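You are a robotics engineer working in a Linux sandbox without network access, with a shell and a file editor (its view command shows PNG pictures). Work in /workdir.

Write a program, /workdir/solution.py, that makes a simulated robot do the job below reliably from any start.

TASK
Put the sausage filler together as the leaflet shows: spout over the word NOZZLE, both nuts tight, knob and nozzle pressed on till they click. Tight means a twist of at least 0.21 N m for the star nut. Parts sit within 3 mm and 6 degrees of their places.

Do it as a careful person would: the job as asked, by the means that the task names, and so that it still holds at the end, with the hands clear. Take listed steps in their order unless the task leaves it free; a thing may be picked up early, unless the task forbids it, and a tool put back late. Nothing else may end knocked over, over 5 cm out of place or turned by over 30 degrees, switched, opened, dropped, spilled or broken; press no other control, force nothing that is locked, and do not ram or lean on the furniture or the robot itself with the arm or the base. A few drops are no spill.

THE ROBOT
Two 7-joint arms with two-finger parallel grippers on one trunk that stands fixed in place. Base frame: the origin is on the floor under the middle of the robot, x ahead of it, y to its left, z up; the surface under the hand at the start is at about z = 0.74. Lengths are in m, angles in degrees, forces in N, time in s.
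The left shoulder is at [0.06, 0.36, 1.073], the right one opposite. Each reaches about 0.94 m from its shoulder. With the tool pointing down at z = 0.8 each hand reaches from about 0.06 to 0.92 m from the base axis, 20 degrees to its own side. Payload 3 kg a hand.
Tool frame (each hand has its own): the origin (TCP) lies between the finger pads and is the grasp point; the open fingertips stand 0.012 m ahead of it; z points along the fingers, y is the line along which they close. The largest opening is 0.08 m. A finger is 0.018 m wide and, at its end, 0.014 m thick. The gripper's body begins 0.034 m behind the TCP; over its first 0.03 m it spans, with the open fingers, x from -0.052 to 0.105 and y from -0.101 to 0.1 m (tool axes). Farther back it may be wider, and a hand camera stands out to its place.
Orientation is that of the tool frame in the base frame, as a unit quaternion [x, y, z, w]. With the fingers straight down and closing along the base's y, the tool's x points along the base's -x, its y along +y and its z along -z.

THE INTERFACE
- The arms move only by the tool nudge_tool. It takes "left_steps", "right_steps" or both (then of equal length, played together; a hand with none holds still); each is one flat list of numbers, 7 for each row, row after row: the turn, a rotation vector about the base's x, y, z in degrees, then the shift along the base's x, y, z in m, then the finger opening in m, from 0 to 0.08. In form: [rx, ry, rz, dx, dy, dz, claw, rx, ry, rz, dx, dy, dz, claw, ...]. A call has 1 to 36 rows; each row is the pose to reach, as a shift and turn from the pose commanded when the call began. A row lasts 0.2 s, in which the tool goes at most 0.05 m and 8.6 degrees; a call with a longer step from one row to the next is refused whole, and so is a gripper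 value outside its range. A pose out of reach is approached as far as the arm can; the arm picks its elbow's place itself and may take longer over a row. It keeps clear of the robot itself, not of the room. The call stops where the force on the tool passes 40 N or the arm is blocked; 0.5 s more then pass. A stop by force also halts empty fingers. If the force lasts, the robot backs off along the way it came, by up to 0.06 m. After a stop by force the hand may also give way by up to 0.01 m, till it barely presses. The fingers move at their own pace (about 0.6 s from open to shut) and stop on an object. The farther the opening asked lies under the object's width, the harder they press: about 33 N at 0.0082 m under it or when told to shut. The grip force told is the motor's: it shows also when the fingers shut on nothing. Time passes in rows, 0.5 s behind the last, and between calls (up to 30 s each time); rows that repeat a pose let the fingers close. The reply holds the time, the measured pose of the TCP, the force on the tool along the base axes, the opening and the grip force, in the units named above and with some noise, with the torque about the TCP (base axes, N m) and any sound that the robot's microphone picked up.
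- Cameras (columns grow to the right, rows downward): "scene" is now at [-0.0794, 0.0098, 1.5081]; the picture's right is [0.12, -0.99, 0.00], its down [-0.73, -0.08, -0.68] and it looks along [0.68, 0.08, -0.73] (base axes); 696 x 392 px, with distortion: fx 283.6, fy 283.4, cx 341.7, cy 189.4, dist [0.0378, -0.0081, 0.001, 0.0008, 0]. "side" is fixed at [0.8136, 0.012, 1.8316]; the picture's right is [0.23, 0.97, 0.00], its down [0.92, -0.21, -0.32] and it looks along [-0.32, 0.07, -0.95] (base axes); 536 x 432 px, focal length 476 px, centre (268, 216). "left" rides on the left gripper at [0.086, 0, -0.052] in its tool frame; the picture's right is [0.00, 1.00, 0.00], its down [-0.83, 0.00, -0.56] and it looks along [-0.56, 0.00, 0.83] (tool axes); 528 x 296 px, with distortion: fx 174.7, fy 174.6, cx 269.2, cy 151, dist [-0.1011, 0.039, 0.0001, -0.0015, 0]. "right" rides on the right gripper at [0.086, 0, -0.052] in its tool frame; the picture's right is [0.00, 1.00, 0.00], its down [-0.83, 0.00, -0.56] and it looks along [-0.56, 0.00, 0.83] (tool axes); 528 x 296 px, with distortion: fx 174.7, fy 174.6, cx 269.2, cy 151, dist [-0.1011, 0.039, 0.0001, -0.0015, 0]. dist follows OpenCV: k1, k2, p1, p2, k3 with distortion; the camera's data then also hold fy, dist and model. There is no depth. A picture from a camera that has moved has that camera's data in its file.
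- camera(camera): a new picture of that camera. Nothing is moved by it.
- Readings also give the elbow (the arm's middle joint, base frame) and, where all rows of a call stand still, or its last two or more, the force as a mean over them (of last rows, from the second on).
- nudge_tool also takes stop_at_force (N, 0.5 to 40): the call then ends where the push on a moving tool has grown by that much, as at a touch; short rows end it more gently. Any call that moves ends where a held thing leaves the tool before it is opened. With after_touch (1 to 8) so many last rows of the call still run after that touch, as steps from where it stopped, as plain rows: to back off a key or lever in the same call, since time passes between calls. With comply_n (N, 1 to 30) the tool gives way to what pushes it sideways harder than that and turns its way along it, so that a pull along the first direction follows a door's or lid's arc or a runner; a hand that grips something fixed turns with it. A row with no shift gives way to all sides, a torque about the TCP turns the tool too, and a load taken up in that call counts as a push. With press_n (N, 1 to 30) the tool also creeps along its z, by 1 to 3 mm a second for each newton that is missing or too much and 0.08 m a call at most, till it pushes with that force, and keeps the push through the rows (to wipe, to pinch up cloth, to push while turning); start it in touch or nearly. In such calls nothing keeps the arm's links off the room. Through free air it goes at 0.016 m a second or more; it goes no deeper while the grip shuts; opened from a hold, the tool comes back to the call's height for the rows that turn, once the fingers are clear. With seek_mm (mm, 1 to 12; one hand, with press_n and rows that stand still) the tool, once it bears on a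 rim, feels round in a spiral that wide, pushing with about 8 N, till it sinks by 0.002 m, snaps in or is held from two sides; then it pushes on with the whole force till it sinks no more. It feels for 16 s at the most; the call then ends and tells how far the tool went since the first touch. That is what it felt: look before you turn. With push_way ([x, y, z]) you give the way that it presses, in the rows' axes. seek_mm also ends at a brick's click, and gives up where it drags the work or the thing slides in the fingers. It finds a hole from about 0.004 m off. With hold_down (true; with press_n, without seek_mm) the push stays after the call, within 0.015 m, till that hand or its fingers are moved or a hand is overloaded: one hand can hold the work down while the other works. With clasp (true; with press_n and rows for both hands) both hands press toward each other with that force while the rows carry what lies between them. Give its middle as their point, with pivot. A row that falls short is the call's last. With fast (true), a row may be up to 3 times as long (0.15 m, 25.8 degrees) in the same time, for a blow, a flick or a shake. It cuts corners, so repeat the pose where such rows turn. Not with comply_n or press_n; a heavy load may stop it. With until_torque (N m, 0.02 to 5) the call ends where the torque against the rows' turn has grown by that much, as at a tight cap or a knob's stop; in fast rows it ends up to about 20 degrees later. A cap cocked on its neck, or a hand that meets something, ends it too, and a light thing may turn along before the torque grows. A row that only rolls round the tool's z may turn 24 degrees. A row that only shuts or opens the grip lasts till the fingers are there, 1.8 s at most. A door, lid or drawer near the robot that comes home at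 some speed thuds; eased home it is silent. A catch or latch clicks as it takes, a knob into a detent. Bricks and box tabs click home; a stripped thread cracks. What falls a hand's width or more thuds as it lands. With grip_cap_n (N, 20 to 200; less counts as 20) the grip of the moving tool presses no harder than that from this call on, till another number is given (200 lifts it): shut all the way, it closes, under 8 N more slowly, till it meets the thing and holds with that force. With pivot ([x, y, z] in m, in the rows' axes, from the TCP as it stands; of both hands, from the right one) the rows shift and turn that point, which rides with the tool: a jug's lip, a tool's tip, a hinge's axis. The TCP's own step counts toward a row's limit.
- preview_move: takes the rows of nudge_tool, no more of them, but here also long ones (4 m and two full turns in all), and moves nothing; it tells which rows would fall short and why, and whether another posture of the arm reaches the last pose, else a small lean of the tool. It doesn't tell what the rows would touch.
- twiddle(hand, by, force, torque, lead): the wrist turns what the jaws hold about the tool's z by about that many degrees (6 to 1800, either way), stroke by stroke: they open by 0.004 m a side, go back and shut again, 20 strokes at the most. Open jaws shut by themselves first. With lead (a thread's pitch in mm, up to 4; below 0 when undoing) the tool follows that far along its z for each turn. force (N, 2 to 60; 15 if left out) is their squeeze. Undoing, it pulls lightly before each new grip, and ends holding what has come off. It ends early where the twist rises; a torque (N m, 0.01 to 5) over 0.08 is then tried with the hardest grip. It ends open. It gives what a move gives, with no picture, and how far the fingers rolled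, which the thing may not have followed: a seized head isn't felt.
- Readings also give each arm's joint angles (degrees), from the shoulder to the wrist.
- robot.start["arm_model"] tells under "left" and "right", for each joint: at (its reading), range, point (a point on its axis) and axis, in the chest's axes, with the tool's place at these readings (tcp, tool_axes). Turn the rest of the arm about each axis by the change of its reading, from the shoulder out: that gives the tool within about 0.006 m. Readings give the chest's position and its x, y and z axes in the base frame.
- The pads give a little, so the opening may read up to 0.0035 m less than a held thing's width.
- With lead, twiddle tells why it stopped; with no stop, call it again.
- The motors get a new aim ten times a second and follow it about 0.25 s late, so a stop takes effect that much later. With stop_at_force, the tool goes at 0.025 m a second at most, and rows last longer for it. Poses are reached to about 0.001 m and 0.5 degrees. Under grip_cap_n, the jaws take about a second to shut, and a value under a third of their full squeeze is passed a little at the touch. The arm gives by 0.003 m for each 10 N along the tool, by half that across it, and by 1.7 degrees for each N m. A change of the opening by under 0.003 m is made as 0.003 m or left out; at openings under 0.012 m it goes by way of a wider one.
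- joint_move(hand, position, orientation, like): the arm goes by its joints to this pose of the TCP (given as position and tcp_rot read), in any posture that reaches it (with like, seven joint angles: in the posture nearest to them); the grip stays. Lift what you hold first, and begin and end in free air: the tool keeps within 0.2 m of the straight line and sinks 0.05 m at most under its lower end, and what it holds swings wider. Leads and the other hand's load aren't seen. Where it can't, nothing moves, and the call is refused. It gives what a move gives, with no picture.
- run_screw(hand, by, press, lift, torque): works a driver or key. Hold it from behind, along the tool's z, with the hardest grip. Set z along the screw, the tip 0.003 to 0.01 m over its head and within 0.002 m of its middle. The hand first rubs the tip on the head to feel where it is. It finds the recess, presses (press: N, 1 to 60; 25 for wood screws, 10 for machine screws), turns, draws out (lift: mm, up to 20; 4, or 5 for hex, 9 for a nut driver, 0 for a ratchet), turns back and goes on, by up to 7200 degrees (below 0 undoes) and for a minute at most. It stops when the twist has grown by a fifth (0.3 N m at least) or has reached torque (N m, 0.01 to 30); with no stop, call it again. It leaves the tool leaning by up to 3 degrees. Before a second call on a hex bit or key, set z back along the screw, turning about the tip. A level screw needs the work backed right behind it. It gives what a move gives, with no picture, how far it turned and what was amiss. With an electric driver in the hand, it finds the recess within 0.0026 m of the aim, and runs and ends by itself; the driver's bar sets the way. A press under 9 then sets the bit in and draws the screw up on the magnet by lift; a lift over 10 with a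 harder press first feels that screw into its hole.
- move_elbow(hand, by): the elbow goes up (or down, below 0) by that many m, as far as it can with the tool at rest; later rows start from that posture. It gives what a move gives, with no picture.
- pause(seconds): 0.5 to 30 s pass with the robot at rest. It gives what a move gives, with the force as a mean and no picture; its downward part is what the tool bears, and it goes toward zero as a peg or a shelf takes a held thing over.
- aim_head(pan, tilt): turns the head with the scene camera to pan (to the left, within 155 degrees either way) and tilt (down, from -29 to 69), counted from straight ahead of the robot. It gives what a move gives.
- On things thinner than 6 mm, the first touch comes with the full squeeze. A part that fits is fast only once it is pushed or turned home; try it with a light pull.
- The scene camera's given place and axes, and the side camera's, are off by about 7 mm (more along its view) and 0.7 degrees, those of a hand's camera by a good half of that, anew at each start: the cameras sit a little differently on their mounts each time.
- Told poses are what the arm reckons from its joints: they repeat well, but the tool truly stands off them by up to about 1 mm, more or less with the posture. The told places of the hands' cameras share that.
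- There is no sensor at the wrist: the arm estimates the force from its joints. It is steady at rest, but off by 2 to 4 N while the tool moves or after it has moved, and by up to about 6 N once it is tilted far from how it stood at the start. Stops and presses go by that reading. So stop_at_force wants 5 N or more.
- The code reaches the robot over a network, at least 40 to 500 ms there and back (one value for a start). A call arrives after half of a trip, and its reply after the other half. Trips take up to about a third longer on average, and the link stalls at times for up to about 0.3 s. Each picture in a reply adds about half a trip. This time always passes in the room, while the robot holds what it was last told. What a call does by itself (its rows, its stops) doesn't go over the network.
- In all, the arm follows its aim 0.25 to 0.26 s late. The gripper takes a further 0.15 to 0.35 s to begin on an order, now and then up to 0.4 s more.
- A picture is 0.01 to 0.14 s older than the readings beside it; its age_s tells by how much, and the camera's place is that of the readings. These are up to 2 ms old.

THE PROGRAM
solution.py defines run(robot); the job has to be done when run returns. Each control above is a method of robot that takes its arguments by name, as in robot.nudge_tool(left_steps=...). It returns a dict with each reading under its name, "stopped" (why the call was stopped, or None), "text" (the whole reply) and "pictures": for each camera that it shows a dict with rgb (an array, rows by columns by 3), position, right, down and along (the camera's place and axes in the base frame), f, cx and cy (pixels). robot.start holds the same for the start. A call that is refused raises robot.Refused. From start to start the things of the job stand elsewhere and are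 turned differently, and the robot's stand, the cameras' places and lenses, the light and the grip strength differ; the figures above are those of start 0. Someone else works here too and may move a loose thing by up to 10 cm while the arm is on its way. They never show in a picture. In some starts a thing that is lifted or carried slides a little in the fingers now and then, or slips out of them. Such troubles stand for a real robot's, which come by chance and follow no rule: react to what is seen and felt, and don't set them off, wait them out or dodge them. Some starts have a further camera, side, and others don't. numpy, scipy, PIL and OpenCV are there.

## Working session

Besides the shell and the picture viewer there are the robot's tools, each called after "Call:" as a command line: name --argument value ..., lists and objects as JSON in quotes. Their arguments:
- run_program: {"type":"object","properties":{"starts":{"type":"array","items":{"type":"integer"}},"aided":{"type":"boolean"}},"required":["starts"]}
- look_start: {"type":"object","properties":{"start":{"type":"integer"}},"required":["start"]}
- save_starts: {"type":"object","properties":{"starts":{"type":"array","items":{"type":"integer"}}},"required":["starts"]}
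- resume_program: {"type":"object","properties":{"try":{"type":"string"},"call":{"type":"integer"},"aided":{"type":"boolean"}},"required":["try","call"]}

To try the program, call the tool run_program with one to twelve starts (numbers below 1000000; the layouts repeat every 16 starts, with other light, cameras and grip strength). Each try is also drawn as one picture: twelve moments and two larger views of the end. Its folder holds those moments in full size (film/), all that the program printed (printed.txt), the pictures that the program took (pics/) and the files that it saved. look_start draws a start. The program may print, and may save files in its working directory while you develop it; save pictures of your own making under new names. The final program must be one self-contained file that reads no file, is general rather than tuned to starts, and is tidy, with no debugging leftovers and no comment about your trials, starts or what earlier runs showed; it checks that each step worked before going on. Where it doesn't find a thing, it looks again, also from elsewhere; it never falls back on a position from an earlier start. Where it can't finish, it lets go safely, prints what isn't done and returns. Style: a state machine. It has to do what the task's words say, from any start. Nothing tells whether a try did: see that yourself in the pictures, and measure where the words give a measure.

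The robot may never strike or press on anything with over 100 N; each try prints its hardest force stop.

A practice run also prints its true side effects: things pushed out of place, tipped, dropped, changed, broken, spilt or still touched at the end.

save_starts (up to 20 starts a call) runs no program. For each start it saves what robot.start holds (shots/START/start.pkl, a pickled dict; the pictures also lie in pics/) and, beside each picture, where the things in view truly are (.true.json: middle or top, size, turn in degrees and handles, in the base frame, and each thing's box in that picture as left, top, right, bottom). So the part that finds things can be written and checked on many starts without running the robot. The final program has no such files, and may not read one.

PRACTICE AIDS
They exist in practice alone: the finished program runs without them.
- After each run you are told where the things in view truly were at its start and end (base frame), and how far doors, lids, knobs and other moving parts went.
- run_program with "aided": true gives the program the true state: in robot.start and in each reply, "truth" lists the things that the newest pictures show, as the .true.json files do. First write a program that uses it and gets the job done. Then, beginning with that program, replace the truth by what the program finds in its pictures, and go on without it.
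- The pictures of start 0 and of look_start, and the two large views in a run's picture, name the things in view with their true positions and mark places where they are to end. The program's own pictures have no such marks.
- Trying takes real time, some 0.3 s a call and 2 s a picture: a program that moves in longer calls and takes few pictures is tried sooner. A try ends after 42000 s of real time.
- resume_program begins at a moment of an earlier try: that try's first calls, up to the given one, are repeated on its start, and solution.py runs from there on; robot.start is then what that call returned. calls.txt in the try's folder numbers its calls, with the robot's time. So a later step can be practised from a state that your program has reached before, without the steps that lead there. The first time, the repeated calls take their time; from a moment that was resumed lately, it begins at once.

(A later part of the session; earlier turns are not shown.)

```bash
cd /workdir && cat src/50_worker.py
```

```text
# ---------------------------------------------------------------- moving and looking

SEEN = 0.16
TOUCH = 7.0
# For the left hand, mirrored for the right: the spot looked at (from the stand), yaw, tilt, distance and opening.
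SURVEY_VIEWS = [((-0.04, 0.34), 0, 20, 0.33, 0.08), ((0.02, 0.36), 45, 15, 0.33, 0.05), ((-0.08, 0.28), -70, 15, 0.33, 0.02),
                ((0.02, 0.08), -50, 20, 0.33, 0.065), ((-0.12, 0.08), 0, 25, 0.31, 0.035), ((0.0, 0.12), 0, 0, 0.37, 0.08)]


class Setback(Exception):
    """Something went other than planned, so that the hands have to come clear and look again."""


class OutOfReach(Setback):
    """The hand met nothing, but can't get to where it was sent."""


class Slip(Setback):
    """The hand has lost its part."""


class Load:
    """A part in a hand: its pose in the tool's frame and the opening at which it is held."""

    def __init__(self, arm, part, held):
        self.arm, self.part, self.held, self.width = arm, part, held, arm.opening
        self.source, self.slips = arm.pose, arm.rig.slips
        self.best, self.landings = 1.0, 0
        part.held = True

    @property
    def pose(self):
        return self.arm.pose @ self.held

    @property
    def lost(self):
        return self.arm.opening < 0.4 * self.width or self.arm.rig.slips > self.slips


class Worker:
    """Moves the arms through the scene and keeps the scene up to date from what they see."""

    def __init__(self, robot):
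        self.rig = Rig(robot)
        self.arms = self.rig.arms
        self.hand = self.arms[0]
        self.scene = self.load = None

    # ------------------------------------------------------------ moving

    def other(self, arm):
        return self.arms[arm is self.arms[0]]

    def mind_load(self):
        if self.load and self.load.lost:
            part = self.load.part
            part.pose = self.load.pose
            part.held, self.load = False, None
            self.scene.drop(part)
            raise Slip(f"the {part.kind} slipped out of the fingers")

    def go(self, arm, *targets, within=3 * MM, **options):
        """Moves through free air."""
        stopped = arm.move(*targets, **options)
        self.mind_load()
        if not stopped and not arm.at(targets[-1], within) and np.linalg.norm(arm.position - targets[-1][:3, 3]) < 0.02:
            stopped = arm.move(targets[-1], **options)
            self.mind_load()
        if stopped:
            if self.scene:
                self.scene.stand.sure = False
                self.scene.struck_at = np.clip(arm.position[2], self.scene.struck_at, self.scene.rods_cleared)
            raise Setback(f"the {arm.side} hand met something")
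        if not arm.at(targets[-1], 8 * MM):
            raise OutOfReach(f"the {arm.side} hand can't reach that far")

    def edge_to(self, arm, target):
        """Moves exactly to the target among things, slowly enough to stop at a touch."""
        self.go(arm, target, within=0.3 * MM, step=5 * MM, spin=3, stop_at_force=10)

    def feel(self, arm, target, force=TOUCH, step=1.5 * MM):
        """Creeps toward the target; tells whether something stopped the hand."""
        stopped = arm.move(target, step=step, spin=2, stop_at_force=force)
        self.mind_load()
        return bool(stopped)

    def travel(self, arm, goal, claw=None, busy=()):
        """Goes to the goal over everything in the scene, with the other arm out of the way unless it is busy."""
        if not busy:
            self.park(self.other(arm))
            self.hand = arm
        self.cross(arm, goal, claw, busy)

    def cross(self, arm, goal, claw=None, busy=()):
        load = self.load if self.load and self.load.arm is arm else None
        arm.claw = arm.claw if claw is None else claw
        if self.scene is None:
            route = [raised(arm.pose, max(1.05 - arm.position[2], 0)), goal, goal]
        else:
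            planner = Planner(self.scene, self.arms, load and load.part, busy)
            carried = [load_box(load.part, load.held)] if load else []
            if arm.twisted and angle(goal[:3, 2], arm.pose[:3, 2]) > 20 < angle(goal[:3, 2], -EZ):
                route = planner.route(arm, pose(arm.position + EZ * 0.03, attitude(arm.split(arm.pose)[1])), carried)
                if route:
                    self.go(arm, *route[:-1], step=0.025)
            route = planner.route(arm, goal, carried)
        if route is None:
            raise OutOfReach(f"the {arm.side} hand has no free way")
        if self.scene and arm.jams(route[:-1]):
            self.swing_over(arm, route[-2])
        else:
            self.go(arm, *route[:-1], step=0.025 if load else 0.04)
        if route[-2][2, 3] > goal[2, 3] + 0.1 * MM:
            self.go(arm, goal, step=0.015)

    def swing_over(self, arm, goal):
        """Gets to a goal that needs another posture of the arm, changing to it high over everything."""
        def overhead(tool):
            tools = [raised(tool, max(self.scene.rods_cleared + rise - tool[2, 3], 0)) for rise in (0.2, 0.15, 0.1)]
            return next((high for high in tools if arm.slack(high) > 0.01), tools[-1])

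        planner = Planner(self.scene, self.arms, self.load and self.load.part)
        for _ in range(6):
            stopped = arm.move(overhead(arm.pose), step=0.025)
            self.mind_load()
            near = np.hypot(*(planner.cloud - arm.position)[:, :2].T) < 0.3
            if not stopped and arm.position[2] > planner.cloud[near, 2].max(initial=self.scene.board_top + 0.05) + 0.06:
                low = arm.position[2] < self.scene.rods_cleared + 0.09
                if not (low and arm.swing(overhead(arm.pose)) or arm.swing(overhead(goal))):
                    return self.go(arm, goal, step=0.025)
                break
            aside = arm.line(arm.pose, shifted(arm.pose, EY * arm.sign * 0.08), 0.02)
            if stopped or min(min(planner.room(arm.boxes(tool, arm.opening))) for tool in aside) < 5 * MM or arm.play(aside, stop_at_force=15):
                break
        raise OutOfReach(f"the {arm.side} arm can't change its posture")

    def park(self, arm, busy=()):
        aside = pose(PARKED * (1, arm.sign, 1), attitude())
        if not arm.at(aside, 0.02):
            try:
                self.cross(arm, aside, busy=busy)
            except OutOfReach:
                if busy or self.scene is None:
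                    raise
                self.swing_over(arm, aside)
            if arm.wound or arm.joints[1] < 0:
                arm.swing(arm.pose)

    def let_go(self, way=EZ):
        """Opens the hand and draws it back along the way."""
        arm, part = self.load.arm, self.load.part
        opening, part.pose = self.load.width + PLAY * 0.7, self.load.pose
        part.held, self.load = False, None
        arm.grip(opening)
        if self.feel(arm, shifted(arm.pose, way * 0.045), 12, 5 * MM):
            raise Setback(f"the {arm.side} hand caught on something")

    # ------------------------------------------------------------ looking over the whole place

    def glimpse_stand(self):
        """Roughly where the stand is, by the head's camera."""
        views = [View(self.rig.robot.start["pictures"][camera]) for camera in ("scene", "left", "right")]
        for arm in self.arms:
            self.park(arm)
        for pan in (0, 25, -25):
            self.rig.call("aim_head", pan=pan, tilt=48)
            views.append(View(self.rig.call("camera", camera="scene")["pictures"]["scene"]))
            score, stand = rough_stand(views, BOARD_TOP)
            if score > 0.3:
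                return stand
        raise Setback("the stand is nowhere to be seen")

    def sweep(self, stand):
        """Views of the whole board, a group for each arm."""
        groups = []
        for arm in self.arms:
            groups.append([])
            self.park(self.other(arm))
            for (x, y), yaw, tilt, distance, opening in SURVEY_VIEWS:
                tool = looking_at(stand[:3, 3] + [x, y * arm.sign, 0.022], attitude(yaw * arm.sign, tilt), distance)
                if self.scene is None:
                    self.go(arm, arm.within_reach(tool), claw=opening)
                else:
                    self.cross(arm, arm.within_reach(raised(tool, 0.03)), OPEN)
                groups[-1].append(arm.look())
        return groups

    def calibrate(self, groups):
        """Learns how the hands' cameras sit and what they make of grey; gives the stand's pose."""
        mounts = [rough_mount(views[:3]) for views in groups]
        for mount, views in zip(mounts, groups):
            for view in views:
                view.remount(mount)
        near = [view for views in groups for view in views[3:5]]
        stand = rough_stand(near, BOARD_TOP)[1]
        stand = search(SHAPES["stand"], [spun(stand, yaw) for yaw in range(-4, 5, 2)], near,
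                       lattice((8 * MM, MM), (8 * MM, MM), (0, 1)))[0]
        mounts, stand = calibrate(groups, mounts, stand)
        if agreement(SHAPES["stand"], stand, near) < SURE:
            raise Setback("the stand doesn't show clearly")
        band = lattice((0.085, 0.005), (0.12, 0.005), (0, 1))
        band = apply(stand, band[np.max(np.abs(band[:, :2]) - SHAPES["stand"].high[:2], 1) > 0.01])
        for arm, mount in zip(self.arms, mounts):
            arm.mount = mount
        self.balance(groups, band)
        return facing_the_word(near, stand)

    def balance(self, groups, points):
        """Takes the colour at these points of the board for each camera's grey."""
        for arm, views in zip(self.arms, groups):
            arm.grey = views[0].grey + np.median(np.vstack([view.tones(points[view.sees(points)]) for view in views]), 0)
            for view in views:
                view.grey = arm.grey.astype(np.float32)

    def take_stock(self, groups, stand):
        """Builds the scene from the survey's views."""
        views = groups[0] + groups[1]
        board = find_board(views, stand)
        board = spun(board, 180) if board[0, 0] < 0 else board
        self.balance(groups, apply(board, lattice((0.14, 0.02), (0.4, 0.02), (0, 1))))
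        scene = Scene(board, find_leaflet(groups[0][3:] + groups[1][3:], board), stand)
        mosaic = Mosaic(views, *scene.bounds)
        for kind in [*list(LOOKS)[1:], "nut"]:
            place, score = find(kind, mosaic, scene, scene.others())
            thing = Thing(kind, scene.grounded(kind, place) if score > SEEN else None)
            thing.sure = score > SURE and thing.tilt < 25
            if kind == "holder":
                scene.fixtures += [thing] * bool(score > SEEN)
            else:
                scene.loose.append(thing)
            if f"{kind} rests" in SHAPES and thing.pose is not None and place[2, 3] > scene.board_top + 4 * MM:
                axes = place if kind == "bar" else board
                scene.fixtures.append(Thing(f"{kind} rests", pose([*place[:2, 3], scene.board_top], axes[:3, :3])))
        return scene

    # ------------------------------------------------------------ looking at one thing

    def views_of(self, points, part, count):
        """New views of these points of the part, from different sides."""
        views, points = [], points[::len(points) // 40 + 1]
        for arm, tool in Planner(self.scene, self.arms).viewpoints(points, self.scene.others(part), count):
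            try:
                self.travel(arm, tool, OPEN)
            except OutOfReach:
                continue
            views.append(arm.look())
        return views

    def look_closely(self, part):
        """Looks for a loose part round where it was last seen; tells how well it showed."""
        scene, score = self.scene, 0.0
        for _ in range(0 if part.pose is None else 2):
            height = scene.board_top + 0.02 if part.fell else min(part.middle[2], part.pose[2, 3] + 0.01)
            centre, spread = np.r_[np.clip(part.middle[:2], *scene.bounds), height], 0.06 if part.fell else 0.01
            views = self.views_of(centre + lattice((spread, spread), (spread, spread), (0, 1)), part, 3 + part.fell)
            if not views:
                break
            others = scene.others(part)
            found = [settle(part.kind, part.pose, views, others)]
            if found[0][1] < SURE:
                mosaic = Mosaic(views, *np.clip([centre[:2] - 0.16, centre[:2] + 0.16], *scene.bounds))
                found.append(find(part.kind, mosaic, scene, others))
            if part.fell and max(score for _, score in found) < SURE:
                found += [settle(part.kind, guess, views, others) for guess in perched(part, centre, views[:3], scene)]
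            place, score = max(found, key=lambda candidate: candidate[1])
            if score < SEEN:
                break
            fell, part.fell, part.pose = part.fell, False, scene.grounded(part.kind, either_way_up(part, place, views, scene))
            part.pose = robot_side_up(part)
            if flat(part.middle - centre) < 0.04 and not fell:
                break
        return score

    def look_everywhere(self, part, mistaken):
        """Takes the likeliest place on the whole board for the part's, other than the mistaken ones."""
        groups = self.sweep(self.scene.stand.pose)
        views = groups[0] + groups[1]
        self.track_stand(views)
        part.fell = False
        part.pose = find(part.kind, Mosaic(views, *self.scene.bounds), self.scene,
                         self.scene.others(part) + [(part.shape, place) for place in mistaken])[0]

    def follow(self, part, views, least, wary):
        """Refines a loose part's place; tells whether the newest view still shows it there, at least so well.

        If wary, it must not show clearly better anywhere near either.
        """
        others = self.scene.others(part)
        prior = leeway([3 * MM, 3 * MM, 0.02 * MM], [0.02, 0.02, 5]) if part.square else leeway([3 * MM, 3 * MM, 0.7 * MM], 4)
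        place = fit(part.shape, part.pose, views, prior, others)
        other = either_way_up(part, place, views, self.scene)
        if wary and other[2, 2] * place[2, 2] < 0:
            part.pose = self.scene.grounded(part.kind, other)
            return False
        nearby = search(part.shape, [part.pose], views[-1:], lattice((0.02, 0.001), (0.02, 0.001), (0, 1)), others)[0]
        score, rival = (agreement(part.shape, t, views[-1:], others) for t in (place, fit(part.shape, nearby, views[-1:], prior, others)))
        part.sure = score > (max(least, 0.8 * rival) if wary else 0.6 * least)
        if part.sure:
            part.pose = place
        return part.sure

    def notice_changes(self, view, part):
        """Doubts the other loose parts that this view should show clearly and doesn't."""
        for thing in self.scene.loose:
            if thing is not part and thing.sure and flat(thing.middle - part.middle) < 0.25:
                others = self.scene.others(thing)
                if view.sees(apply(thing.pose, thing.shape.cloud), others).mean() > 0.8:
                    place = fit(thing.shape, thing.pose, [view], leeway([2 * MM, 2 * MM, MM], [0.1, 0.1, 3]), others, most=120)
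                    thing.sure = merit(thing.kind, place, [view], others) > 0.6 * SEEN

    def track_stand(self, views, all_round=True):
        """Refines the place of the stand with all that is on it; tells whether the views show it there.

        Views from only one side don't tell its turn finely, so that is kept unless the stand has slid.
        """
        scene = self.scene
        filler = Assembly([(thing.shape, thing.pose) for thing in scene.fitted])
        others = scene.others(*scene.fitted)
        slid = search(filler, [spun(scene.stand.pose, yaw) for yaw in range(-9, 10, 3)], views,
                      lattice((0.022, 0.002), (0.022, 0.002), (0, 1)), others, 50)[0]
        place, slid = (fit(filler, guess, views, leeway([3 * MM, 3 * MM, 0.3 * MM], [0.02, 0.02, degrees]), others)
                       for guess, degrees in ((scene.stand.pose, 2 if all_round else 0.1), (slid, 2)))
        score, rival = (agreement(filler, t, views, others) for t in (place, slid))
        if rival > 1.1 * score:
            place, score = slid, rival
        scene.stand.sure = score > 0.3
        if scene.stand.sure:
            scene.move_stand(place)
        return scene.stand.sure

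    def refind_stand(self):
        """Looks for the stand afresh, taking it to be turned by less than a right angle."""
        scene = self.scene
        groups = self.sweep(scene.stand.pose)
        near = groups[0][3:] + groups[1][3:]
        score, place = rough_stand(near, scene.board_top)
        if score > 0.1:
            scene.move_stand(max(place, spun(place, 180), key=lambda t: t[:3, 0] @ scene.stand.pose[:3, 0]))
        return self.track_stand(near)

    def see_load(self, view):
        """Refines how the held part sits in the hand, where it may have slid or turned between the pads."""
        load, axes = self.load, view.tool[:3, :3]
        shape, others = load.part.shape, self.scene.others(load.part)
        expected = view.tool @ load.held
        pads = inverse(load.held)[:3, 3]

        def fitted(guess, across, degrees):
            place = fit(shape, guess, [view], leeway([across, MM, MM], degrees, axes), others, pivot=pads)
            return agreement(shape, place, [view], others), place

        # One view hardly tells how far off a small part is, so that one is taken to stay where the pads took it.
        score, place = fitted(expected, (0.15 if shape.radius < 0.03 else 2) * MM, [0.5, 1, 3])
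        if score < 0.9 * load.best:
            guesses = [turned(expected, turn(axes[:, 1], tilt), view.tool[:3, 3]) for tilt in range(-30, 31, 3)]
            shifts = lattice((9 * MM, MM), (0, 1), (12 * MM, MM)) @ axes.T
            slid = max((fitted(guess, 2 * MM, [1, 3, 3]) for guess in search(shape, guesses, [view], shifts, others)[:4]),
                       key=lambda found: found[0])
            if slid[0] > 1.1 * score:
                score, place = slid
        load.best = max(load.best, score) if load.best < 1 else score
        load.held, load.part.pose, view.carried = inverse(view.tool) @ place, place, [(shape, place)]
        return score
```

```bash
cd /workdir && sed -n 1,360p src/60_job.py
```

```text
# ---------------------------------------------------------------- the job

HOME = 2 * MM
# The rods' pitch in mm, and the way from where a nut takes their thread down to the bar.
PITCH, THREAD = 1.25, 7.6 * MM
NUT_GRIP, NUT_OPENING = 23 * MM, 47 * MM
STROKE = 108.0
PINCH_OPENING = 0.05
MOST_TWIST = 0.7
BRACE, DRAG = 29.0, 8.0
MOST_ROUNDS = 30
# Parts that can be lifted out of their seats without taking another along.
LOOSE_FITS = ("head", "ring", "barrel", "bar")


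class State(Enum):
    SURVEY = auto()
    PLAN = auto()
    SEARCH = auto()
    SHOVE = auto()
    PICK = auto()
    SET_DOWN = auto()
    AIM = auto()
    INSERT = auto()
    CHECK = auto()
    PINCH = auto()
    PRESS = auto()
    SCREW = auto()
    RECOVER = auto()
    REVIEW = auto()
    GIVE_UP = auto()
    END = auto()


class Job(Worker):
    """The state machine. Each state is the method of its name and returns the next state."""

    def __init__(self, robot):
        super().__init__(robot)
        self.done = 0
        self.part = self.choice = self.shove_plan = self.helper = self.rotation = self.base_on_stand = None
        self.offered, self.trouble = False, None
        self.clicks, self.felt, self.thread = 0, NEVER, THREAD
        self.counts = Counter()

    def run(self):
        state = State.SURVEY
        while state is not State.END:
            try:
                state = getattr(self, state.name.lower())()
            except Exception as trouble:
                print(f"{state.name.lower()}: {trouble}")
                state, self.trouble = State.RECOVER, trouble

    @property
    def step(self):
        return STEPS[min(self.done, len(STEPS) - 1)]

    def tally(self, *what):
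        """Counts one more of these within the present step, and tells how many there have been."""
        self.counts[(self.done, *what)] += 1
        return self.counts[(self.done, *what)]

    # ------------------------------------------------------------ finding and choosing

    def survey(self):
        groups = self.sweep(self.glimpse_stand())
        self.scene = self.take_stock(groups, self.calibrate(groups))
        return State.PLAN

    def plan(self):
        if self.done == len(STEPS):
            return State.REVIEW
        if self.tally("rounds") > MOST_ROUNDS:
            return State.GIVE_UP
        if self.hand.wound:
            self.park(self.hand)
        scene, self.offered = self.scene, False
        parts = self.parts_in_order()
        if scene.stand.sure and parts[0].pose is not None and self.on_its_way(parts[0].pose):
            self.part, self.offered = parts[0], True
            return State.CHECK
        for thing in [scene.stand, *parts]:
            if not thing.sure and (thing in (scene.stand, parts[0]) or self.tally("doubts", id(thing)) <= 4):
                self.part = thing
                return State.SEARCH
        if self.done == 0:
            for k, part in list(enumerate(parts))[1:]:
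                if part.sure and self.counts[0, "settled", k] < 2:
                    self.tally("settled", k)
                    later = self.best_plan(scene.after(STEPS[:k], parts[:k]), STEPS[k], part)
                    state = None if later and later.room >= AMPLE else self.make_room(STEPS[k], part, later)
                    if state:
                        return state
                    self.tally("settled", k)
        self.part, self.choice = parts[0], self.best_plan(scene, self.step, parts[0])
        if self.choice:
            return State.PICK
        return self.make_room(self.step, parts[0]) or self.clear_away(parts[0]) or self.look_again(parts[0])

    def parts_in_order(self):
        """The loose parts, one for each step that is still to come."""
        left = sorted(self.scene.loose, key=lambda thing: 9.0 if thing.pose is None else thing.pose[1, 3] - self.on_its_way(thing.pose))
        parts = []
        for step in STEPS[self.done:]:
            parts.append(next(thing for thing in left if thing.kind == step.kind and thing not in parts))
        return parts

    def best_plan(self, scene, step, part):
        """Straight into the seat where there is room for that, else by way of a better place on the board."""
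        planner = Planner(scene, self.arms, part)
        direct = planner.plan(step, True)
        if direct and direct.cost < 20 and (direct.room >= AMPLE or self.counts[self.done, "moved", id(part)] >= 2):
            return direct
        return max(filter(None, (direct, planner.plan(step, False))), default=None,
                   key=lambda plan: (min(plan.room, AMPLE), -plan.cost + 8 * plan.direct))

    def make_room(self, step, part, later=None):
        """The state that brings an awkward part to a better place now, or None."""
        planner = Planner(self.scene, self.arms, part)
        self.part, self.choice = part, planner.plan(step, False)
        room = self.choice.room if self.choice else 0.0
        if part.kind == "nozzle" and room < AMPLE and self.tally("shoves") <= 8:
            self.shove_plan = planner.shove()
            if self.shove_plan:
                return State.SHOVE
        return State.PICK if room > (later.room + MM if later else 0) else None

    def clear_away(self, part):
        """The state that moves the part's nearest neighbour out of the way, or None."""
        near = [thing for thing in self.scene.loose if thing is not part and thing.sure and flat(thing.middle - part.middle) < 0.14]
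        for thing in sorted(near, key=lambda thing: flat(thing.middle - part.middle)):
            self.part, self.choice = thing, Planner(self.scene, self.arms, thing).plan(None, False)
            if self.choice:
                return State.PICK
        return None

    def look_again(self, part):
        """For a part that seems to offer no hold: it may lie a little otherwise than was thought."""
        self.part, part.sure = part, False
        return State.SEARCH if self.tally("no hold") <= 3 else State.GIVE_UP

    def search(self):
        """Looks for the part where it was, then all over the place; takes the best find if none is clear."""
        part, scene, finds = self.part, self.scene, []
        if part is scene.stand:
            return State.PLAN if self.refind_stand() or self.tally("lost stand") < 3 else State.GIVE_UP
        for widely in (False, True, True):
            if widely:
                self.look_everywhere(part, [place for _, place in finds[1:] if place is not None])
            finds.append((self.look_closely(part), part.pose))
            if finds[-1][0] > 1.5 * SEEN:
                break
        score, part.pose = max(finds, key=lambda found: found[0])
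        part.sure = score > SEEN
        if not part.sure:
            part.pose = scene.stand.pose
            scene.drop(part)
        return State.PLAN if part.sure or self.tally("lost", id(part)) < 3 else State.GIVE_UP

    # ------------------------------------------------------------ handling loose parts

    def come_over(self, arm, grasp, opening):
        """Brings the hand to just over its pose on the part, looking on the way; False if things have changed."""
        part, views = self.part, []
        for height in (None, HOVER, 0.025):
            tool = part.pose @ grasp
            if height is None:
                self.travel(arm, raised(tool, max(self.scene.loose_top() + 0.03 - tool[2, 3], 0.1)), opening)
            else:
                self.go(arm, raised(tool, height), step=0.02)
            views.append(arm.look())
            if height is None:
                doubts = sum(not thing.sure for thing in self.scene.loose)
                self.notice_changes(views[0], part)
                if sum(not thing.sure for thing in self.scene.loose) > doubts and self.tally("changes") <= 2:
                    return False
                if part.kind == "head" and abs(spout_turn(part.pose, views, self.scene.others(part))) > 20 and self.tally("turned") <= 2:
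                    part.sure = False
                    return False
            if not self.follow(part, views[-2:], 0.15 if height == 0.025 else 0.28, self.counts[self.done, "eluded", id(part)] < 3):
                self.tally("eluded", id(part))
                return False
        self.counts[self.done, "eluded", id(part)] = 0
        return True

    def shove(self):
        """Pushes the lying part along: by an end with the shut fingers, or bearing on it with an open one."""
        _, arm, tool, opening, shift = self.shove_plan
        part = self.part
        behind = inverse(part.pose) @ tool
        if not self.come_over(arm, behind, opening):
            return State.PLAN
        tool, part.sure = part.pose @ behind, False
        self.edge_to(arm, raised(tool, 0.02))
        touched = self.feel(arm, raised(tool, -5 * MM if opening else 0), step=2.5 * MM)
        if arm.position[2] < tool[2, 3] + 3 * MM:
            start = arm.pose
            if opening:
                arm.play([start] * 6 + arm.path([shifted(start, shift)], 3 * MM), press_n=DRAG, push_way=[0.0, 0.0, -1.0])
            else:
                self.feel(arm, raised(shifted(start, shift), touched * MM), 6, 4 * MM)
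            part.pose = shifted(part.pose, (arm.position - start[:3, 3] - unit(shift) * RUN_UP) * (1, 1, 0))
            self.go(arm, shifted(arm.pose, EZ * 6 * MM if opening else -unit(shift) * 4 * MM), step=3 * MM)
        self.go(arm, raised(arm.pose, HOVER), step=0.015)
        self.counts[self.done, "settled", len(STEPS) - 1] = 0
        return State.SEARCH

    def pick(self):
        arm, grasp, part = self.choice.arm, self.choice.grasp, self.part
        part.failed.append((arm, part.pose @ grasp.pose))
        if not self.come_over(arm, grasp.pose, min(grasp.width + PLAY, OPEN)):
            part.failed.pop()
            return State.PLAN
        tool = part.pose @ grasp.pose
        self.edge_to(arm, raised(tool, 0.025))
        touched = self.feel(arm, tool, step=2.5 * MM)
        if touched and arm.position[2] > tool[2, 3] + 2 * MM:
            touched = self.feel(arm, tool)
        if touched:
            if arm.position[2] > tool[2, 3] + 2 * MM:
                raise Setback(f"the fingers met something on their way to the {part.kind}")
            self.go(arm, raised(arm.pose, MM))
        arm.grip(0.0)
        if arm.opening > grasp.width + 6 * MM:
            arm.grip(0.0)
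        if not (0.75 if part.kind in WAIST else 0.4) * grasp.width < arm.opening < grasp.width + 6 * MM:
            raise Setback(f"the fingers didn't shut on the {part.kind}")
        self.load = load = Load(arm, part, held_by(grasp._replace(pose=inverse(part.pose) @ arm.pose)))
        stuck = self.feel(arm, raised(arm.pose, LOW), 11, 5 * MM)
        if stuck or self.see_load(arm.look()) < SEEN:
            self.land(load.source)
            raise Setback(f"the {part.kind} doesn't come up")
        return State.AIM if self.choice.direct else State.SET_DOWN

    def set_down(self):
        """Sets the held part on a free place, else back where it was, else on whatever is under it."""
        load, arm = self.load, self.load.arm
        planner = Planner(self.scene, self.arms, load.part)
        spots = planner.spots()
        self.tally("moved", id(load.part))
        load.landings += 1
        tool = planner.put_down(arm, load.held, load.width, spots)[1] if load.landings == 1 else None
        if tool is not None:
            for waypoint in (planner.untipped(arm, tool, load.held), raised(tool, LOW)):
                if waypoint is not None:
                    self.travel(arm, waypoint)
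            for last in (False, True):
                self.see_load(arm.look())
                better = planner.put_down(arm, load.held, load.width, spots)[1]
                if better is not None and turn_between(better, tool) < 20 and flat(better[:3, 3] - tool[:3, 3]) < 0.03:
                    tool = better
                if not last:
                    self.go(arm, raised(tool, 0.015), step=0.015)
            load.part.failed = load.part.failed[:-1] if not self.choice.direct else load.part.failed
        elif load.landings <= 2:
            tool = load.source
            self.travel(arm, raised(tool, 0.03))
        else:
            tool = raised(arm.pose, self.scene.table_top - arm.position[2])
        self.land(tool)
        return State.PLAN

    def land(self, tool):
        """Lowers the held part till it bears on something, about at this pose of the hand, and lets it go."""
        arm, part = self.load.arm, self.load.part
        self.feel(arm, raised(tool, -8 * MM), 6, 2 * MM)
        self.go(arm, raised(arm.pose, 0.7 * MM))
        part.sure, part.tumbled = False, True
        self.let_go()

    # ------------------------------------------------------------ fitting

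    def tool_for(self, out):
        """The tool's pose that has the held part this far out of its seat."""
        seat = self.scene.seat(self.step)
        return aligned(self.step.kind, shifted(seat, seat[:3, 2] * out), self.load.held, self.rotation)

    def way_left(self, place):
        """How far a part at this place still has to go in."""
        return (inverse(self.scene.seat(self.step)) @ place)[2, 3]

    def on_its_way(self, place):
        """Whether a part at this place sits in its seat or squarely on the way into it."""
        step, off = self.step, inverse(self.scene.seat(self.step)) @ place
        return bool(flat(off[:3, 3]) < (0.015 if step.kind == "plunger" else 6 * MM) and -6 * MM < off[2, 3] < step.clear + 2 * MM
                    and angle(off[:3, 2], EZ) < (14 if step.kind == "bar" else 10) and (step.kind != "head" or abs(heading(off[:3, 0])) < 12))

    def see_seat(self, views):
        """Refines the held part from the newest view, and its seat from all the views since the stand last moved."""
        scene = self.scene
        self.see_load(views[-1])
        before, base = scene.stand.pose, scene.base(self.step)
        base.pose = before @ self.base_on_stand
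        shown = self.track_stand(views[-1:], False)
        if len(views) == 1 and not shown:
            raise Setback("the stand isn't where it was")
        if shown and flat(scene.stand.pose[:3, 3] - before[:3, 3]) > 4 * MM:
            del views[:-1]
        self.track_stand(views, False)
        scene.stand.sure = True
        if base is not scene.stand:
            base.pose = fit(base.shape, base.pose, views, leeway([0.3 * MM, 0.3 * MM, 0.05 * MM], [0.05, 0.05, 0.7]),
                            scene.others(base), (2, 1.5, 1.2))

    def aim(self):
        """Carries the part to just short of its seat, looking at both first from beside and then on the way down."""
        step, load, arm = self.step, self.load, self.load.arm
        planner = Planner(self.scene, self.arms, load.part)
        tool = planner.seating(arm, step, load.held)[1]
        if tool is None or self.tally("aims") % 4 == 0:
            return State.SET_DOWN
        self.rotation = tool[:3, :3]
        self.base_on_stand = inverse(self.scene.stand.pose) @ self.scene.base(step).pose
        over = self.tool_for(step.clear + 0.015)
        lane, watch = [raised(over, 0.05)] * 2 if step.kind == "nozzle" else planner.lookout(arm, over, load.held)
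        if not self.helper:
            self.travel(arm, lane)
        if not arm.at(watch, 0.02) and step.kind != "nozzle":
            self.go(arm, watch, step=0.012)
        views = [arm.look()]
        self.see_seat(views)
        if step.kind == "nozzle":
            self.brace()
            self.edge_to(arm, watch)
            views.append(arm.look())
            self.see_seat(views)
        else:
            self.go(arm, raised(self.tool_for(step.clear + 0.015), watch[2, 3] - over[2, 3]), step=5 * MM, stop_at_force=10)
        for out in (step.clear + 0.01, step.clear + 4 * MM):
            self.edge_to(arm, self.tool_for(out))
            views.append(arm.look())
            self.see_seat(views)
        return State.INSERT

    def brace(self):
        """Has the free hand hold the filler down by its knob, so that it doesn't slide off."""
        if not self.helper:
            busy = self.hand
            knob = next(thing for thing in self.scene.fitted if thing.kind == "knob")
            bearing = Planner(self.scene, [self.other(busy)], knob, [busy]).bearing(STEPS[-2])
            if bearing:
                self.helper, tool, opening = bearing
                self.travel(self.helper, raised(tool, 0.02), opening, [busy])
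                self.feel(self.helper, raised(tool, -5 * MM))
                self.helper.push(BRACE, -EZ, hold_down=True)

    def unbrace(self):
        if self.helper:
            helper, self.helper = self.helper, None
            helper.relax(-EZ)
            self.go(helper, raised(helper.pose, 0.04), step=0.015)
            self.park(helper, [self.other(helper)])

    def insert(self):
        step, load, arm = self.step, self.load, self.load.arm
        way = -self.scene.seat(step)[:3, 2]
        self.edge_to(arm, self.tool_for(step.clear + 3 * MM))
        if step.clear > step.mouth:
            self.feel(arm, self.tool_for(step.mouth + 3 * MM), step=3 * MM)
```

```bash
cd /workdir && sed -n 361,700p src/60_job.py
```

```text
        self.offered, self.felt, self.thread = True, NEVER, THREAD
        load.part.failed = []
        if not (self.hop_in(way) if step.kind == "plunger" else self.seek_in(way)):
            self.go(arm, shifted(arm.pose, -way * (step.clear + 0.015 - self.way_left(load.pose))), step=5 * MM)
            self.offered = False
            return State.AIM
        if step.push:
            self.push_home(arm, step.push, way, self.way_left(load.pose))
        if step.kind == "bush" and 6 * MM < self.way_left(load.pose) < 14 * MM:
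            self.feel_round(way)
            self.push_home(arm, step.push, way, self.way_left(load.pose))
        if self.helper:
            self.helper.relax(-EZ)
        if step.kind == "nut":
            self.twiddle(arm, 360)
        elif step.push:
            self.see_load(arm.look())
            if self.rig.clicks == self.clicks and self.way_left(load.pose) > step.mouth / 2 and not self.on_its_way(load.pose):
                raise Setback(f"the {step.kind} has turned in the fingers")
        if step.kind == "ring":
            self.go(arm, raised(arm.pose, MM))
        self.let_go(-arm.pose[:3, 2])
        return State.CHECK

    def seek_in(self, way):
        """Takes the part through the seat's mouth, feeling round for it if need be; tells whether it went in."""
        step, load, arm = self.step, self.load, self.load.arm
        entered = max(step.mouth - 2.5 * MM, step.short + 3 * MM)
        self.feel(arm, self.tool_for(step.short - 4 * MM))
        if self.way_left(load.pose) > entered:
            self.feel_round(way)
            if step.kind != "nozzle" and load.part.tilt > 12:
                return False
            if step.kind == "bush" and self.way_left(load.pose) < entered:
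                # Back in line with the bar's hole, which also draws a leaning rod upright.
                for out in (max(self.way_left(load.pose) - 0.015, 13 * MM), 13 * MM):
                    self.feel(arm, self.tool_for(out), 12)
        left = self.way_left(load.pose)
        if step.short + 2 * MM < left < entered and not step.push:
            self.feel(arm, shifted(arm.pose, way * (left - step.short + 4 * MM)))
        return left < entered and (step.kind != "bar" or self.lies_level())

    def feel_round(self, way):
        arm = self.load.arm
        arm.push(8, way, seek_mm=4)
        self.mind_load()
        arm.relax(way)
        self.see_load(arm.look())

    def lies_level(self):
        """Whether the held bar is still level. It turns in the fingers if its far hole misses the rod."""
        self.see_load(self.load.arm.look())
        return self.load.part.tilt < 4

    def hop_in(self, way):
        """The same for the long plunger, which would tip in the fingers if it were rubbed on the rim."""
        step, load, arm = self.step, self.load, self.load.arm
        for aside in [np.zeros(3)] + [level(degrees) * 1.7 * MM for degrees in (0, 180, 60, 240, 120, 300)]:
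            self.edge_to(arm, shifted(self.tool_for(step.mouth + 3 * MM), aside))
            self.feel(arm, shifted(self.tool_for(step.mouth - 0.012), aside))
            if self.way_left(load.pose) > step.mouth - 6 * MM:
                arm.push(step.push, way, 1.0)
                self.mind_load()
                arm.relax(way)
            if self.way_left(load.pose) < step.mouth - 6 * MM:
                return True
            self.go(arm, raised(arm.pose, 5 * MM))
            self.see_load(arm.look())
        return False

    def push_home(self, arm, force, way, left):
        """Presses on till the part clicks or goes no farther."""
        start, clicks = arm.position, self.rig.clicks
        for _ in range(10):
            before = arm.position
            arm.push(force, way, 2.0 if left > 0.02 else 1.0)
            self.mind_load()
            if self.rig.clicks > clicks or (arm.position - before) @ way < 0.7 * MM or (arm.position - start) @ way > left + 5 * MM:
                break
        arm.relax(way)

    def locate(self, step, part, views):
        """The part's place on its way into its seat, or where the hand left it, and how well it shows there."""
        seat, others = self.scene.seat(step), self.scene.others(part)
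        shape = SHAPES["rod"] if part.kind == "plunger" else part.shape

        def shown(place):
            """Bright steel is known by its edges alone; of the plunger's rod, the more that stands out, the more it counts."""
            if part.kind == "plunger":
                bare, seated = (sum(len(outline_in(view, shape, t, others, 240)[0]) + 1 for view in views) for t in (place, seat))
                return SEEN + (0.8 * agreement(shape, place, views, others) - SEEN) * bare / seated
            if part.kind == "barrel":
                return 0.47 * agreement(shape, place, views, others)
            return merit(part.kind, place, views, others, 0.5)

        spins = range(0, 72, 9) if step.kind == "nut" else [0]
        guesses = [spun(shifted(seat, seat[:3, 2] * out), spin) for out in np.arange(0, step.clear + MM, 2 * MM) for spin in spins]
        prior = leeway([MM, MM, 2 * MM], [2, 2, 4], seat[:3, :3])
        places = [fit(shape, guess, views, prior, others, (3, 2, 1.5, 1.2)) for guess in (max(guesses, key=shown), part.pose)]
        in_line, left_there = ((place, shown(place)) for place in places)
        return left_there if left_there[1] > 1.15 * in_line[1] else in_line

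    def check(self):
        """Sees where the part came to rest: in its seat, on its way in, or elsewhere."""
        step, part, scene = self.step, self.part, self.scene
        views = [self.hand.look()]
        self.unbrace()
        views += self.views_of(apply(scene.seat(step), part.shape.cloud), part, 2)
        if not self.track_stand(views):
            return State.PLAN
        place, score = self.locate(step, part, views)
        part.sure = score > SEEN
        if part.sure:
            part.pose, part.fell = place, False
        elif not part.fell:
            scene.drop(part)
        if not (part.sure and self.on_its_way(place)):
            return State.PLAN
        if step.kind == "nut":
            return State.SCREW
        seat = scene.seat(step)
        off = inverse(seat) @ place
        left = min(off[2, 3], self.felt)
        if step.kind in ("knob", "nozzle"):
            home = self.rig.clicks > self.clicks and left < 2 * HOME
        else:
            home = left < (4 * HOME if step.kind == "ring" else HOME) and angle(off[:3, 2], EZ) < 4
        if not home:
            if self.tally("presses") % 4:
                return State.PRESS
            if left > 3 * MM or angle(off[:3, 2], EZ) > 6:
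                self.choice = step.kind in LOOSE_FITS and self.best_plan(scene, step, part)
                self.offered, self.felt = False, NEVER
                return State.PICK if self.choice else State.GIVE_UP
        part.pose = spun(seat @ pose(off[:3, 3] * (1, 1, 0) * (step.base == "stand")), heading(off[:3, 0]))
        unsettled = self.done < 4 and self.counts[self.done, "setbacks"] + self.counts[self.done, "aims"] > 1
        return State.PINCH if step.kind == "head" or unsettled and self.tally("pinches") <= 2 else self.advance()

    def pinch(self):
        """Brings the spout right over the word by shutting the fingers on it, which turns the head in its seat."""
        scene, first = self.scene, self.step.kind == "head"
        head = self.part if first else scene.fitted[1]
        straight = pose(head.pose[:3, 3], scene.stand.pose[:3, :3])
        planner = Planner(scene, self.arms, head)
        ways = [(planner.strain(arm, tool, PINCH_OPENING) + 2 * (arm is not self.hand) + abs(tilt) / 15, arm, tool)
                for arm in self.arms for yaw, tilt in ((0, 0), (0, 12), (180, 0), (180, 12), (0, -45))
                for tool in [straight @ at_mm(-49, 0, 21.5, attitude(yaw, tilt))]]
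        cost, arm, tool = min(ways, key=lambda way: way[0])
        if cost == NEVER:
            return first and self.clear_away(head) or self.advance()
        self.travel(arm, raised(tool, 0.04), PINCH_OPENING)
        self.edge_to(arm, raised(tool, 0.025))
        self.edge_to(arm, tool)
        arm.grip(0.0)
        width = arm.opening
        arm.grip(PINCH_OPENING)
        self.go(arm, raised(tool, 0.045), step=0.015)
        if 0.012 < width < 0.023:
            head.pose = straight
        elif first:
            head.sure = False
            return State.PLAN
        return self.advance()

    def advance(self):
        self.scene.loose.remove(self.part)
        self.scene.fitted.append(self.part)
        self.done, self.clicks, self.felt, self.thread = self.done + 1, self.rig.clicks, NEVER, THREAD
        self.scene.struck_at = self.scene.board_top
        return State.PLAN

    def press(self):
        """Presses the part home with the fingertips."""
        step, scene = self.step, self.scene
        bearing = Planner(scene, self.arms, self.part).bearing(step)
        if bearing is None:
            return State.CHECK
        arm, tool, opening = bearing
        way = -scene.seat(step)[:3, 2]
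        self.travel(arm, shifted(tool, -way * 0.015), opening)
        if step.kind == "nozzle":
            self.brace()
        if self.feel(arm, shifted(tool, way * 0.01)):
            self.push_home(arm, min(step.push + 6, 30), way, self.way_left(self.part.pose))
            if step.kind != "nozzle":
                self.felt = self.way_left(shifted(self.part.pose, arm.position - tool[:3, 3]))
        self.go(arm, shifted(arm.pose, -way * 0.015), raised(shifted(arm.pose, -way * 0.015), 0.04), step=0.01)
        return State.CHECK

    # ------------------------------------------------------------ the nuts

    def twiddle(self, arm, degrees):
        """Turns the nut lightly and keeps count of the way that it has left."""
        reply = self.rig.call("twiddle", hand=arm.side, by=float(degrees), lead=PITCH)
        self.thread = 0.0 if reply["stopped"] else self.thread - degrees / 360 * PITCH * MM
        arm.claw = arm.opening

    def see_nut(self, arm, nut):
        """How far the nut's foot stands over the bar, and how the nut is turned on the stand."""
        scene, view = self.scene, arm.look()
        others = scene.others(nut)
        guess = search(nut.shape, [spun(nut.pose, spin) for spin in range(0, 72, 6)], [view],
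                       lattice((MM, MM), (MM, MM), (3 * MM, 0.5 * MM)), others)[0]
        nut.pose = fit(nut.shape, guess, [view], leeway([0.4 * MM, 0.4 * MM, 2 * MM], [0.3, 0.3, 5]), others, (2, 1.5, 1.2))
        if merit("nut", nut.pose, [view], others) < 0.7 * SEEN or not self.track_stand([view], False):
            raise Setback("the nut doesn't show on its rod")
        return self.way_left(nut.pose), heading((inverse(scene.stand.pose) @ nut.pose)[:3, 0])

    def stroke_start(self, arm, nut):
        """The pose on the nut from which a stroke keeps the fingers away from the plunger's rod."""
        return pose(nut.pose[:3, 3] + EZ * NUT_GRIP, self.scene.stand.pose[:3, :3] @ attitude(STROKE / 2 - 90 * arm.sign))

    def reach_round(self, nut):
        """Brings the open fingers round the nut; gives the arm."""
        arm = min(self.arms, key=lambda arm: arm.awkwardness(self.stroke_start(arm, nut)) + (arm is not self.hand))
        self.travel(arm, raised(self.stroke_start(arm, nut), 0.04), NUT_OPENING)
        self.see_nut(arm, nut)
        self.edge_to(arm, raised(self.stroke_start(arm, nut), 0.02))
        self.edge_to(arm, self.stroke_start(arm, nut))
        return arm

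    def run_down(self, nut):
        """Screws the nut down to just over the bar. The count of its turns tells that more finely than a picture does."""
        arm = self.reach_round(nut)
        for _ in range(8):
            seen = self.see_nut(arm, nut)[0]
            if abs(seen - self.thread) > 2.5 * MM:
                self.thread = seen
            if self.thread < 1.2 * MM:
                return self.go(arm, raised(arm.pose, 0.04), step=0.015)
            self.go(arm, self.stroke_start(arm, nut), claw=NUT_OPENING)
            self.twiddle(arm, min((self.thread / MM - 0.9) / PITCH * 360, 720))
            nut.pose = pose([*nut.pose[:2, 3], arm.position[2] - NUT_GRIP], nut.pose[:3, :3])
        raise Setback("the nut doesn't run down")

    def tighten(self, nut):
        """Gives the nut two strokes with the hardest grip, as long as it follows them; tells whether it turned at all."""
        arm = self.reach_round(nut)
        spin, strokes = self.see_nut(arm, nut)[1], 0
        while strokes < 2:
            start, before = self.stroke_start(arm, nut), spin
            self.go(arm, start, within=0.5 * MM, claw=NUT_OPENING)
            arm.grip(0.0)
            stopped = arm.move(raised(spun(start, STROKE), -PITCH * MM * STROKE / 360), spin=6, until_torque=MOST_TWIST)
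            arm.grip(NUT_OPENING)
            left, spin = self.see_nut(arm, nut)
            if stopped or abs(wrap(spin - before, PERIOD["nut"])) < 10:
                if left > 3 * MM:
                    raise Setback("the nut jams over the bar")
                break
            strokes += 1
        self.go(arm, raised(arm.pose, 0.04), step=0.015)
        return strokes > 0

    def screw(self):
        """The first nut stops short of the bar, which it would tilt; then both are tightened by turns till neither gives."""
        self.run_down(self.part)
        nuts = [thing for thing in self.scene.fitted if thing.kind == "nut"] + [self.part]
        if len(nuts) == 1:
            return self.advance()
        firm = 0
        for nut in nuts * 9:
            firm = 0 if self.tighten(nut) else firm + 1
            if firm == 2:
                return self.advance()
        return State.GIVE_UP

    # ------------------------------------------------------------ trouble and the end

    def recover(self):
        if self.tally("setbacks") > 12:
            return State.GIVE_UP
        if self.scene is None:
            return State.SURVEY
        if self.load and not self.come_out():
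            return State.SET_DOWN
        self.come_clear()
        if self.offered or self.part and self.part.fell and flat(self.part.pose[:3, 3] - self.scene.seat(self.step)[:3, 3]) < 0.04:
            return State.CHECK
        if self.part in self.scene.loose and not isinstance(self.trouble, OutOfReach):
            self.part.sure = False
        return State.PLAN

    def come_out(self):
        """Lets the held part go if it is through its seat's mouth, and tells so; else draws it back into free air."""
        self.mind_load()
        load = self.load
        if self.offered and self.on_its_way(load.pose) and self.way_left(load.pose) < self.step.mouth - 3 * MM:
            self.let_go(-load.arm.pose[:3, 2])
            return True
        way = self.scene.seat(self.step)[:3, 2] if self.offered else EZ
        self.offered = False
        self.feel(load.arm, shifted(load.arm.pose, way * 0.025), 15, 5 * MM)
        self.unbrace()
        return False

    def come_clear(self):
        """Lifts the empty hand that is at work, opening it first if it is shut on something."""
        arm = self.hand
        if arm.opening > arm.claw + 3 * MM and not isinstance(self.trouble, Slip):
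            arm.grip(arm.opening + 0.012)
        if arm.position[2] < self.scene.rods_cleared + 0.06:
            self.feel(arm, raised(arm.pose, 0.045), 15, 5 * MM)
        self.unbrace()

    def review(self):
        """With the hands clear, sees that the parts on the outside are still in their seats."""
        scene = self.scene
        views = self.views_of(np.vstack([apply(thing.pose, thing.shape.cloud) for thing in scene.fitted[-5:]]), None, 3)
        self.track_stand(views)
        amiss = []
        for step, part in list(zip(STEPS, scene.fitted[1:]))[-4:]:
            place, score = self.locate(step, part, views)
            if score < 0.7 * SEEN or np.linalg.norm(place[:3, 3] - scene.seat(step)[:3, 3]) > 4 * MM:
                amiss.append(step.name)
        for arm in self.arms:
            self.park(arm)
        print("Not seen in place: " + ", ".join(amiss) + "." if amiss else "The sausage filler is put together.")
        return State.END

    def give_up(self):
        print("Not done: " + ", ".join(step.name for step in STEPS[self.done:]) + ".")
        for _ in range(4 if self.scene else 0):
            try:
                if self.load and not self.come_out():
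                    self.set_down()
                self.come_clear()
                for arm in self.arms:
                    self.park(arm)
                break
            except Exception as trouble:
                print(f"give_up: {trouble}")
        return State.END


def run(robot):
    Job(robot).run()
```

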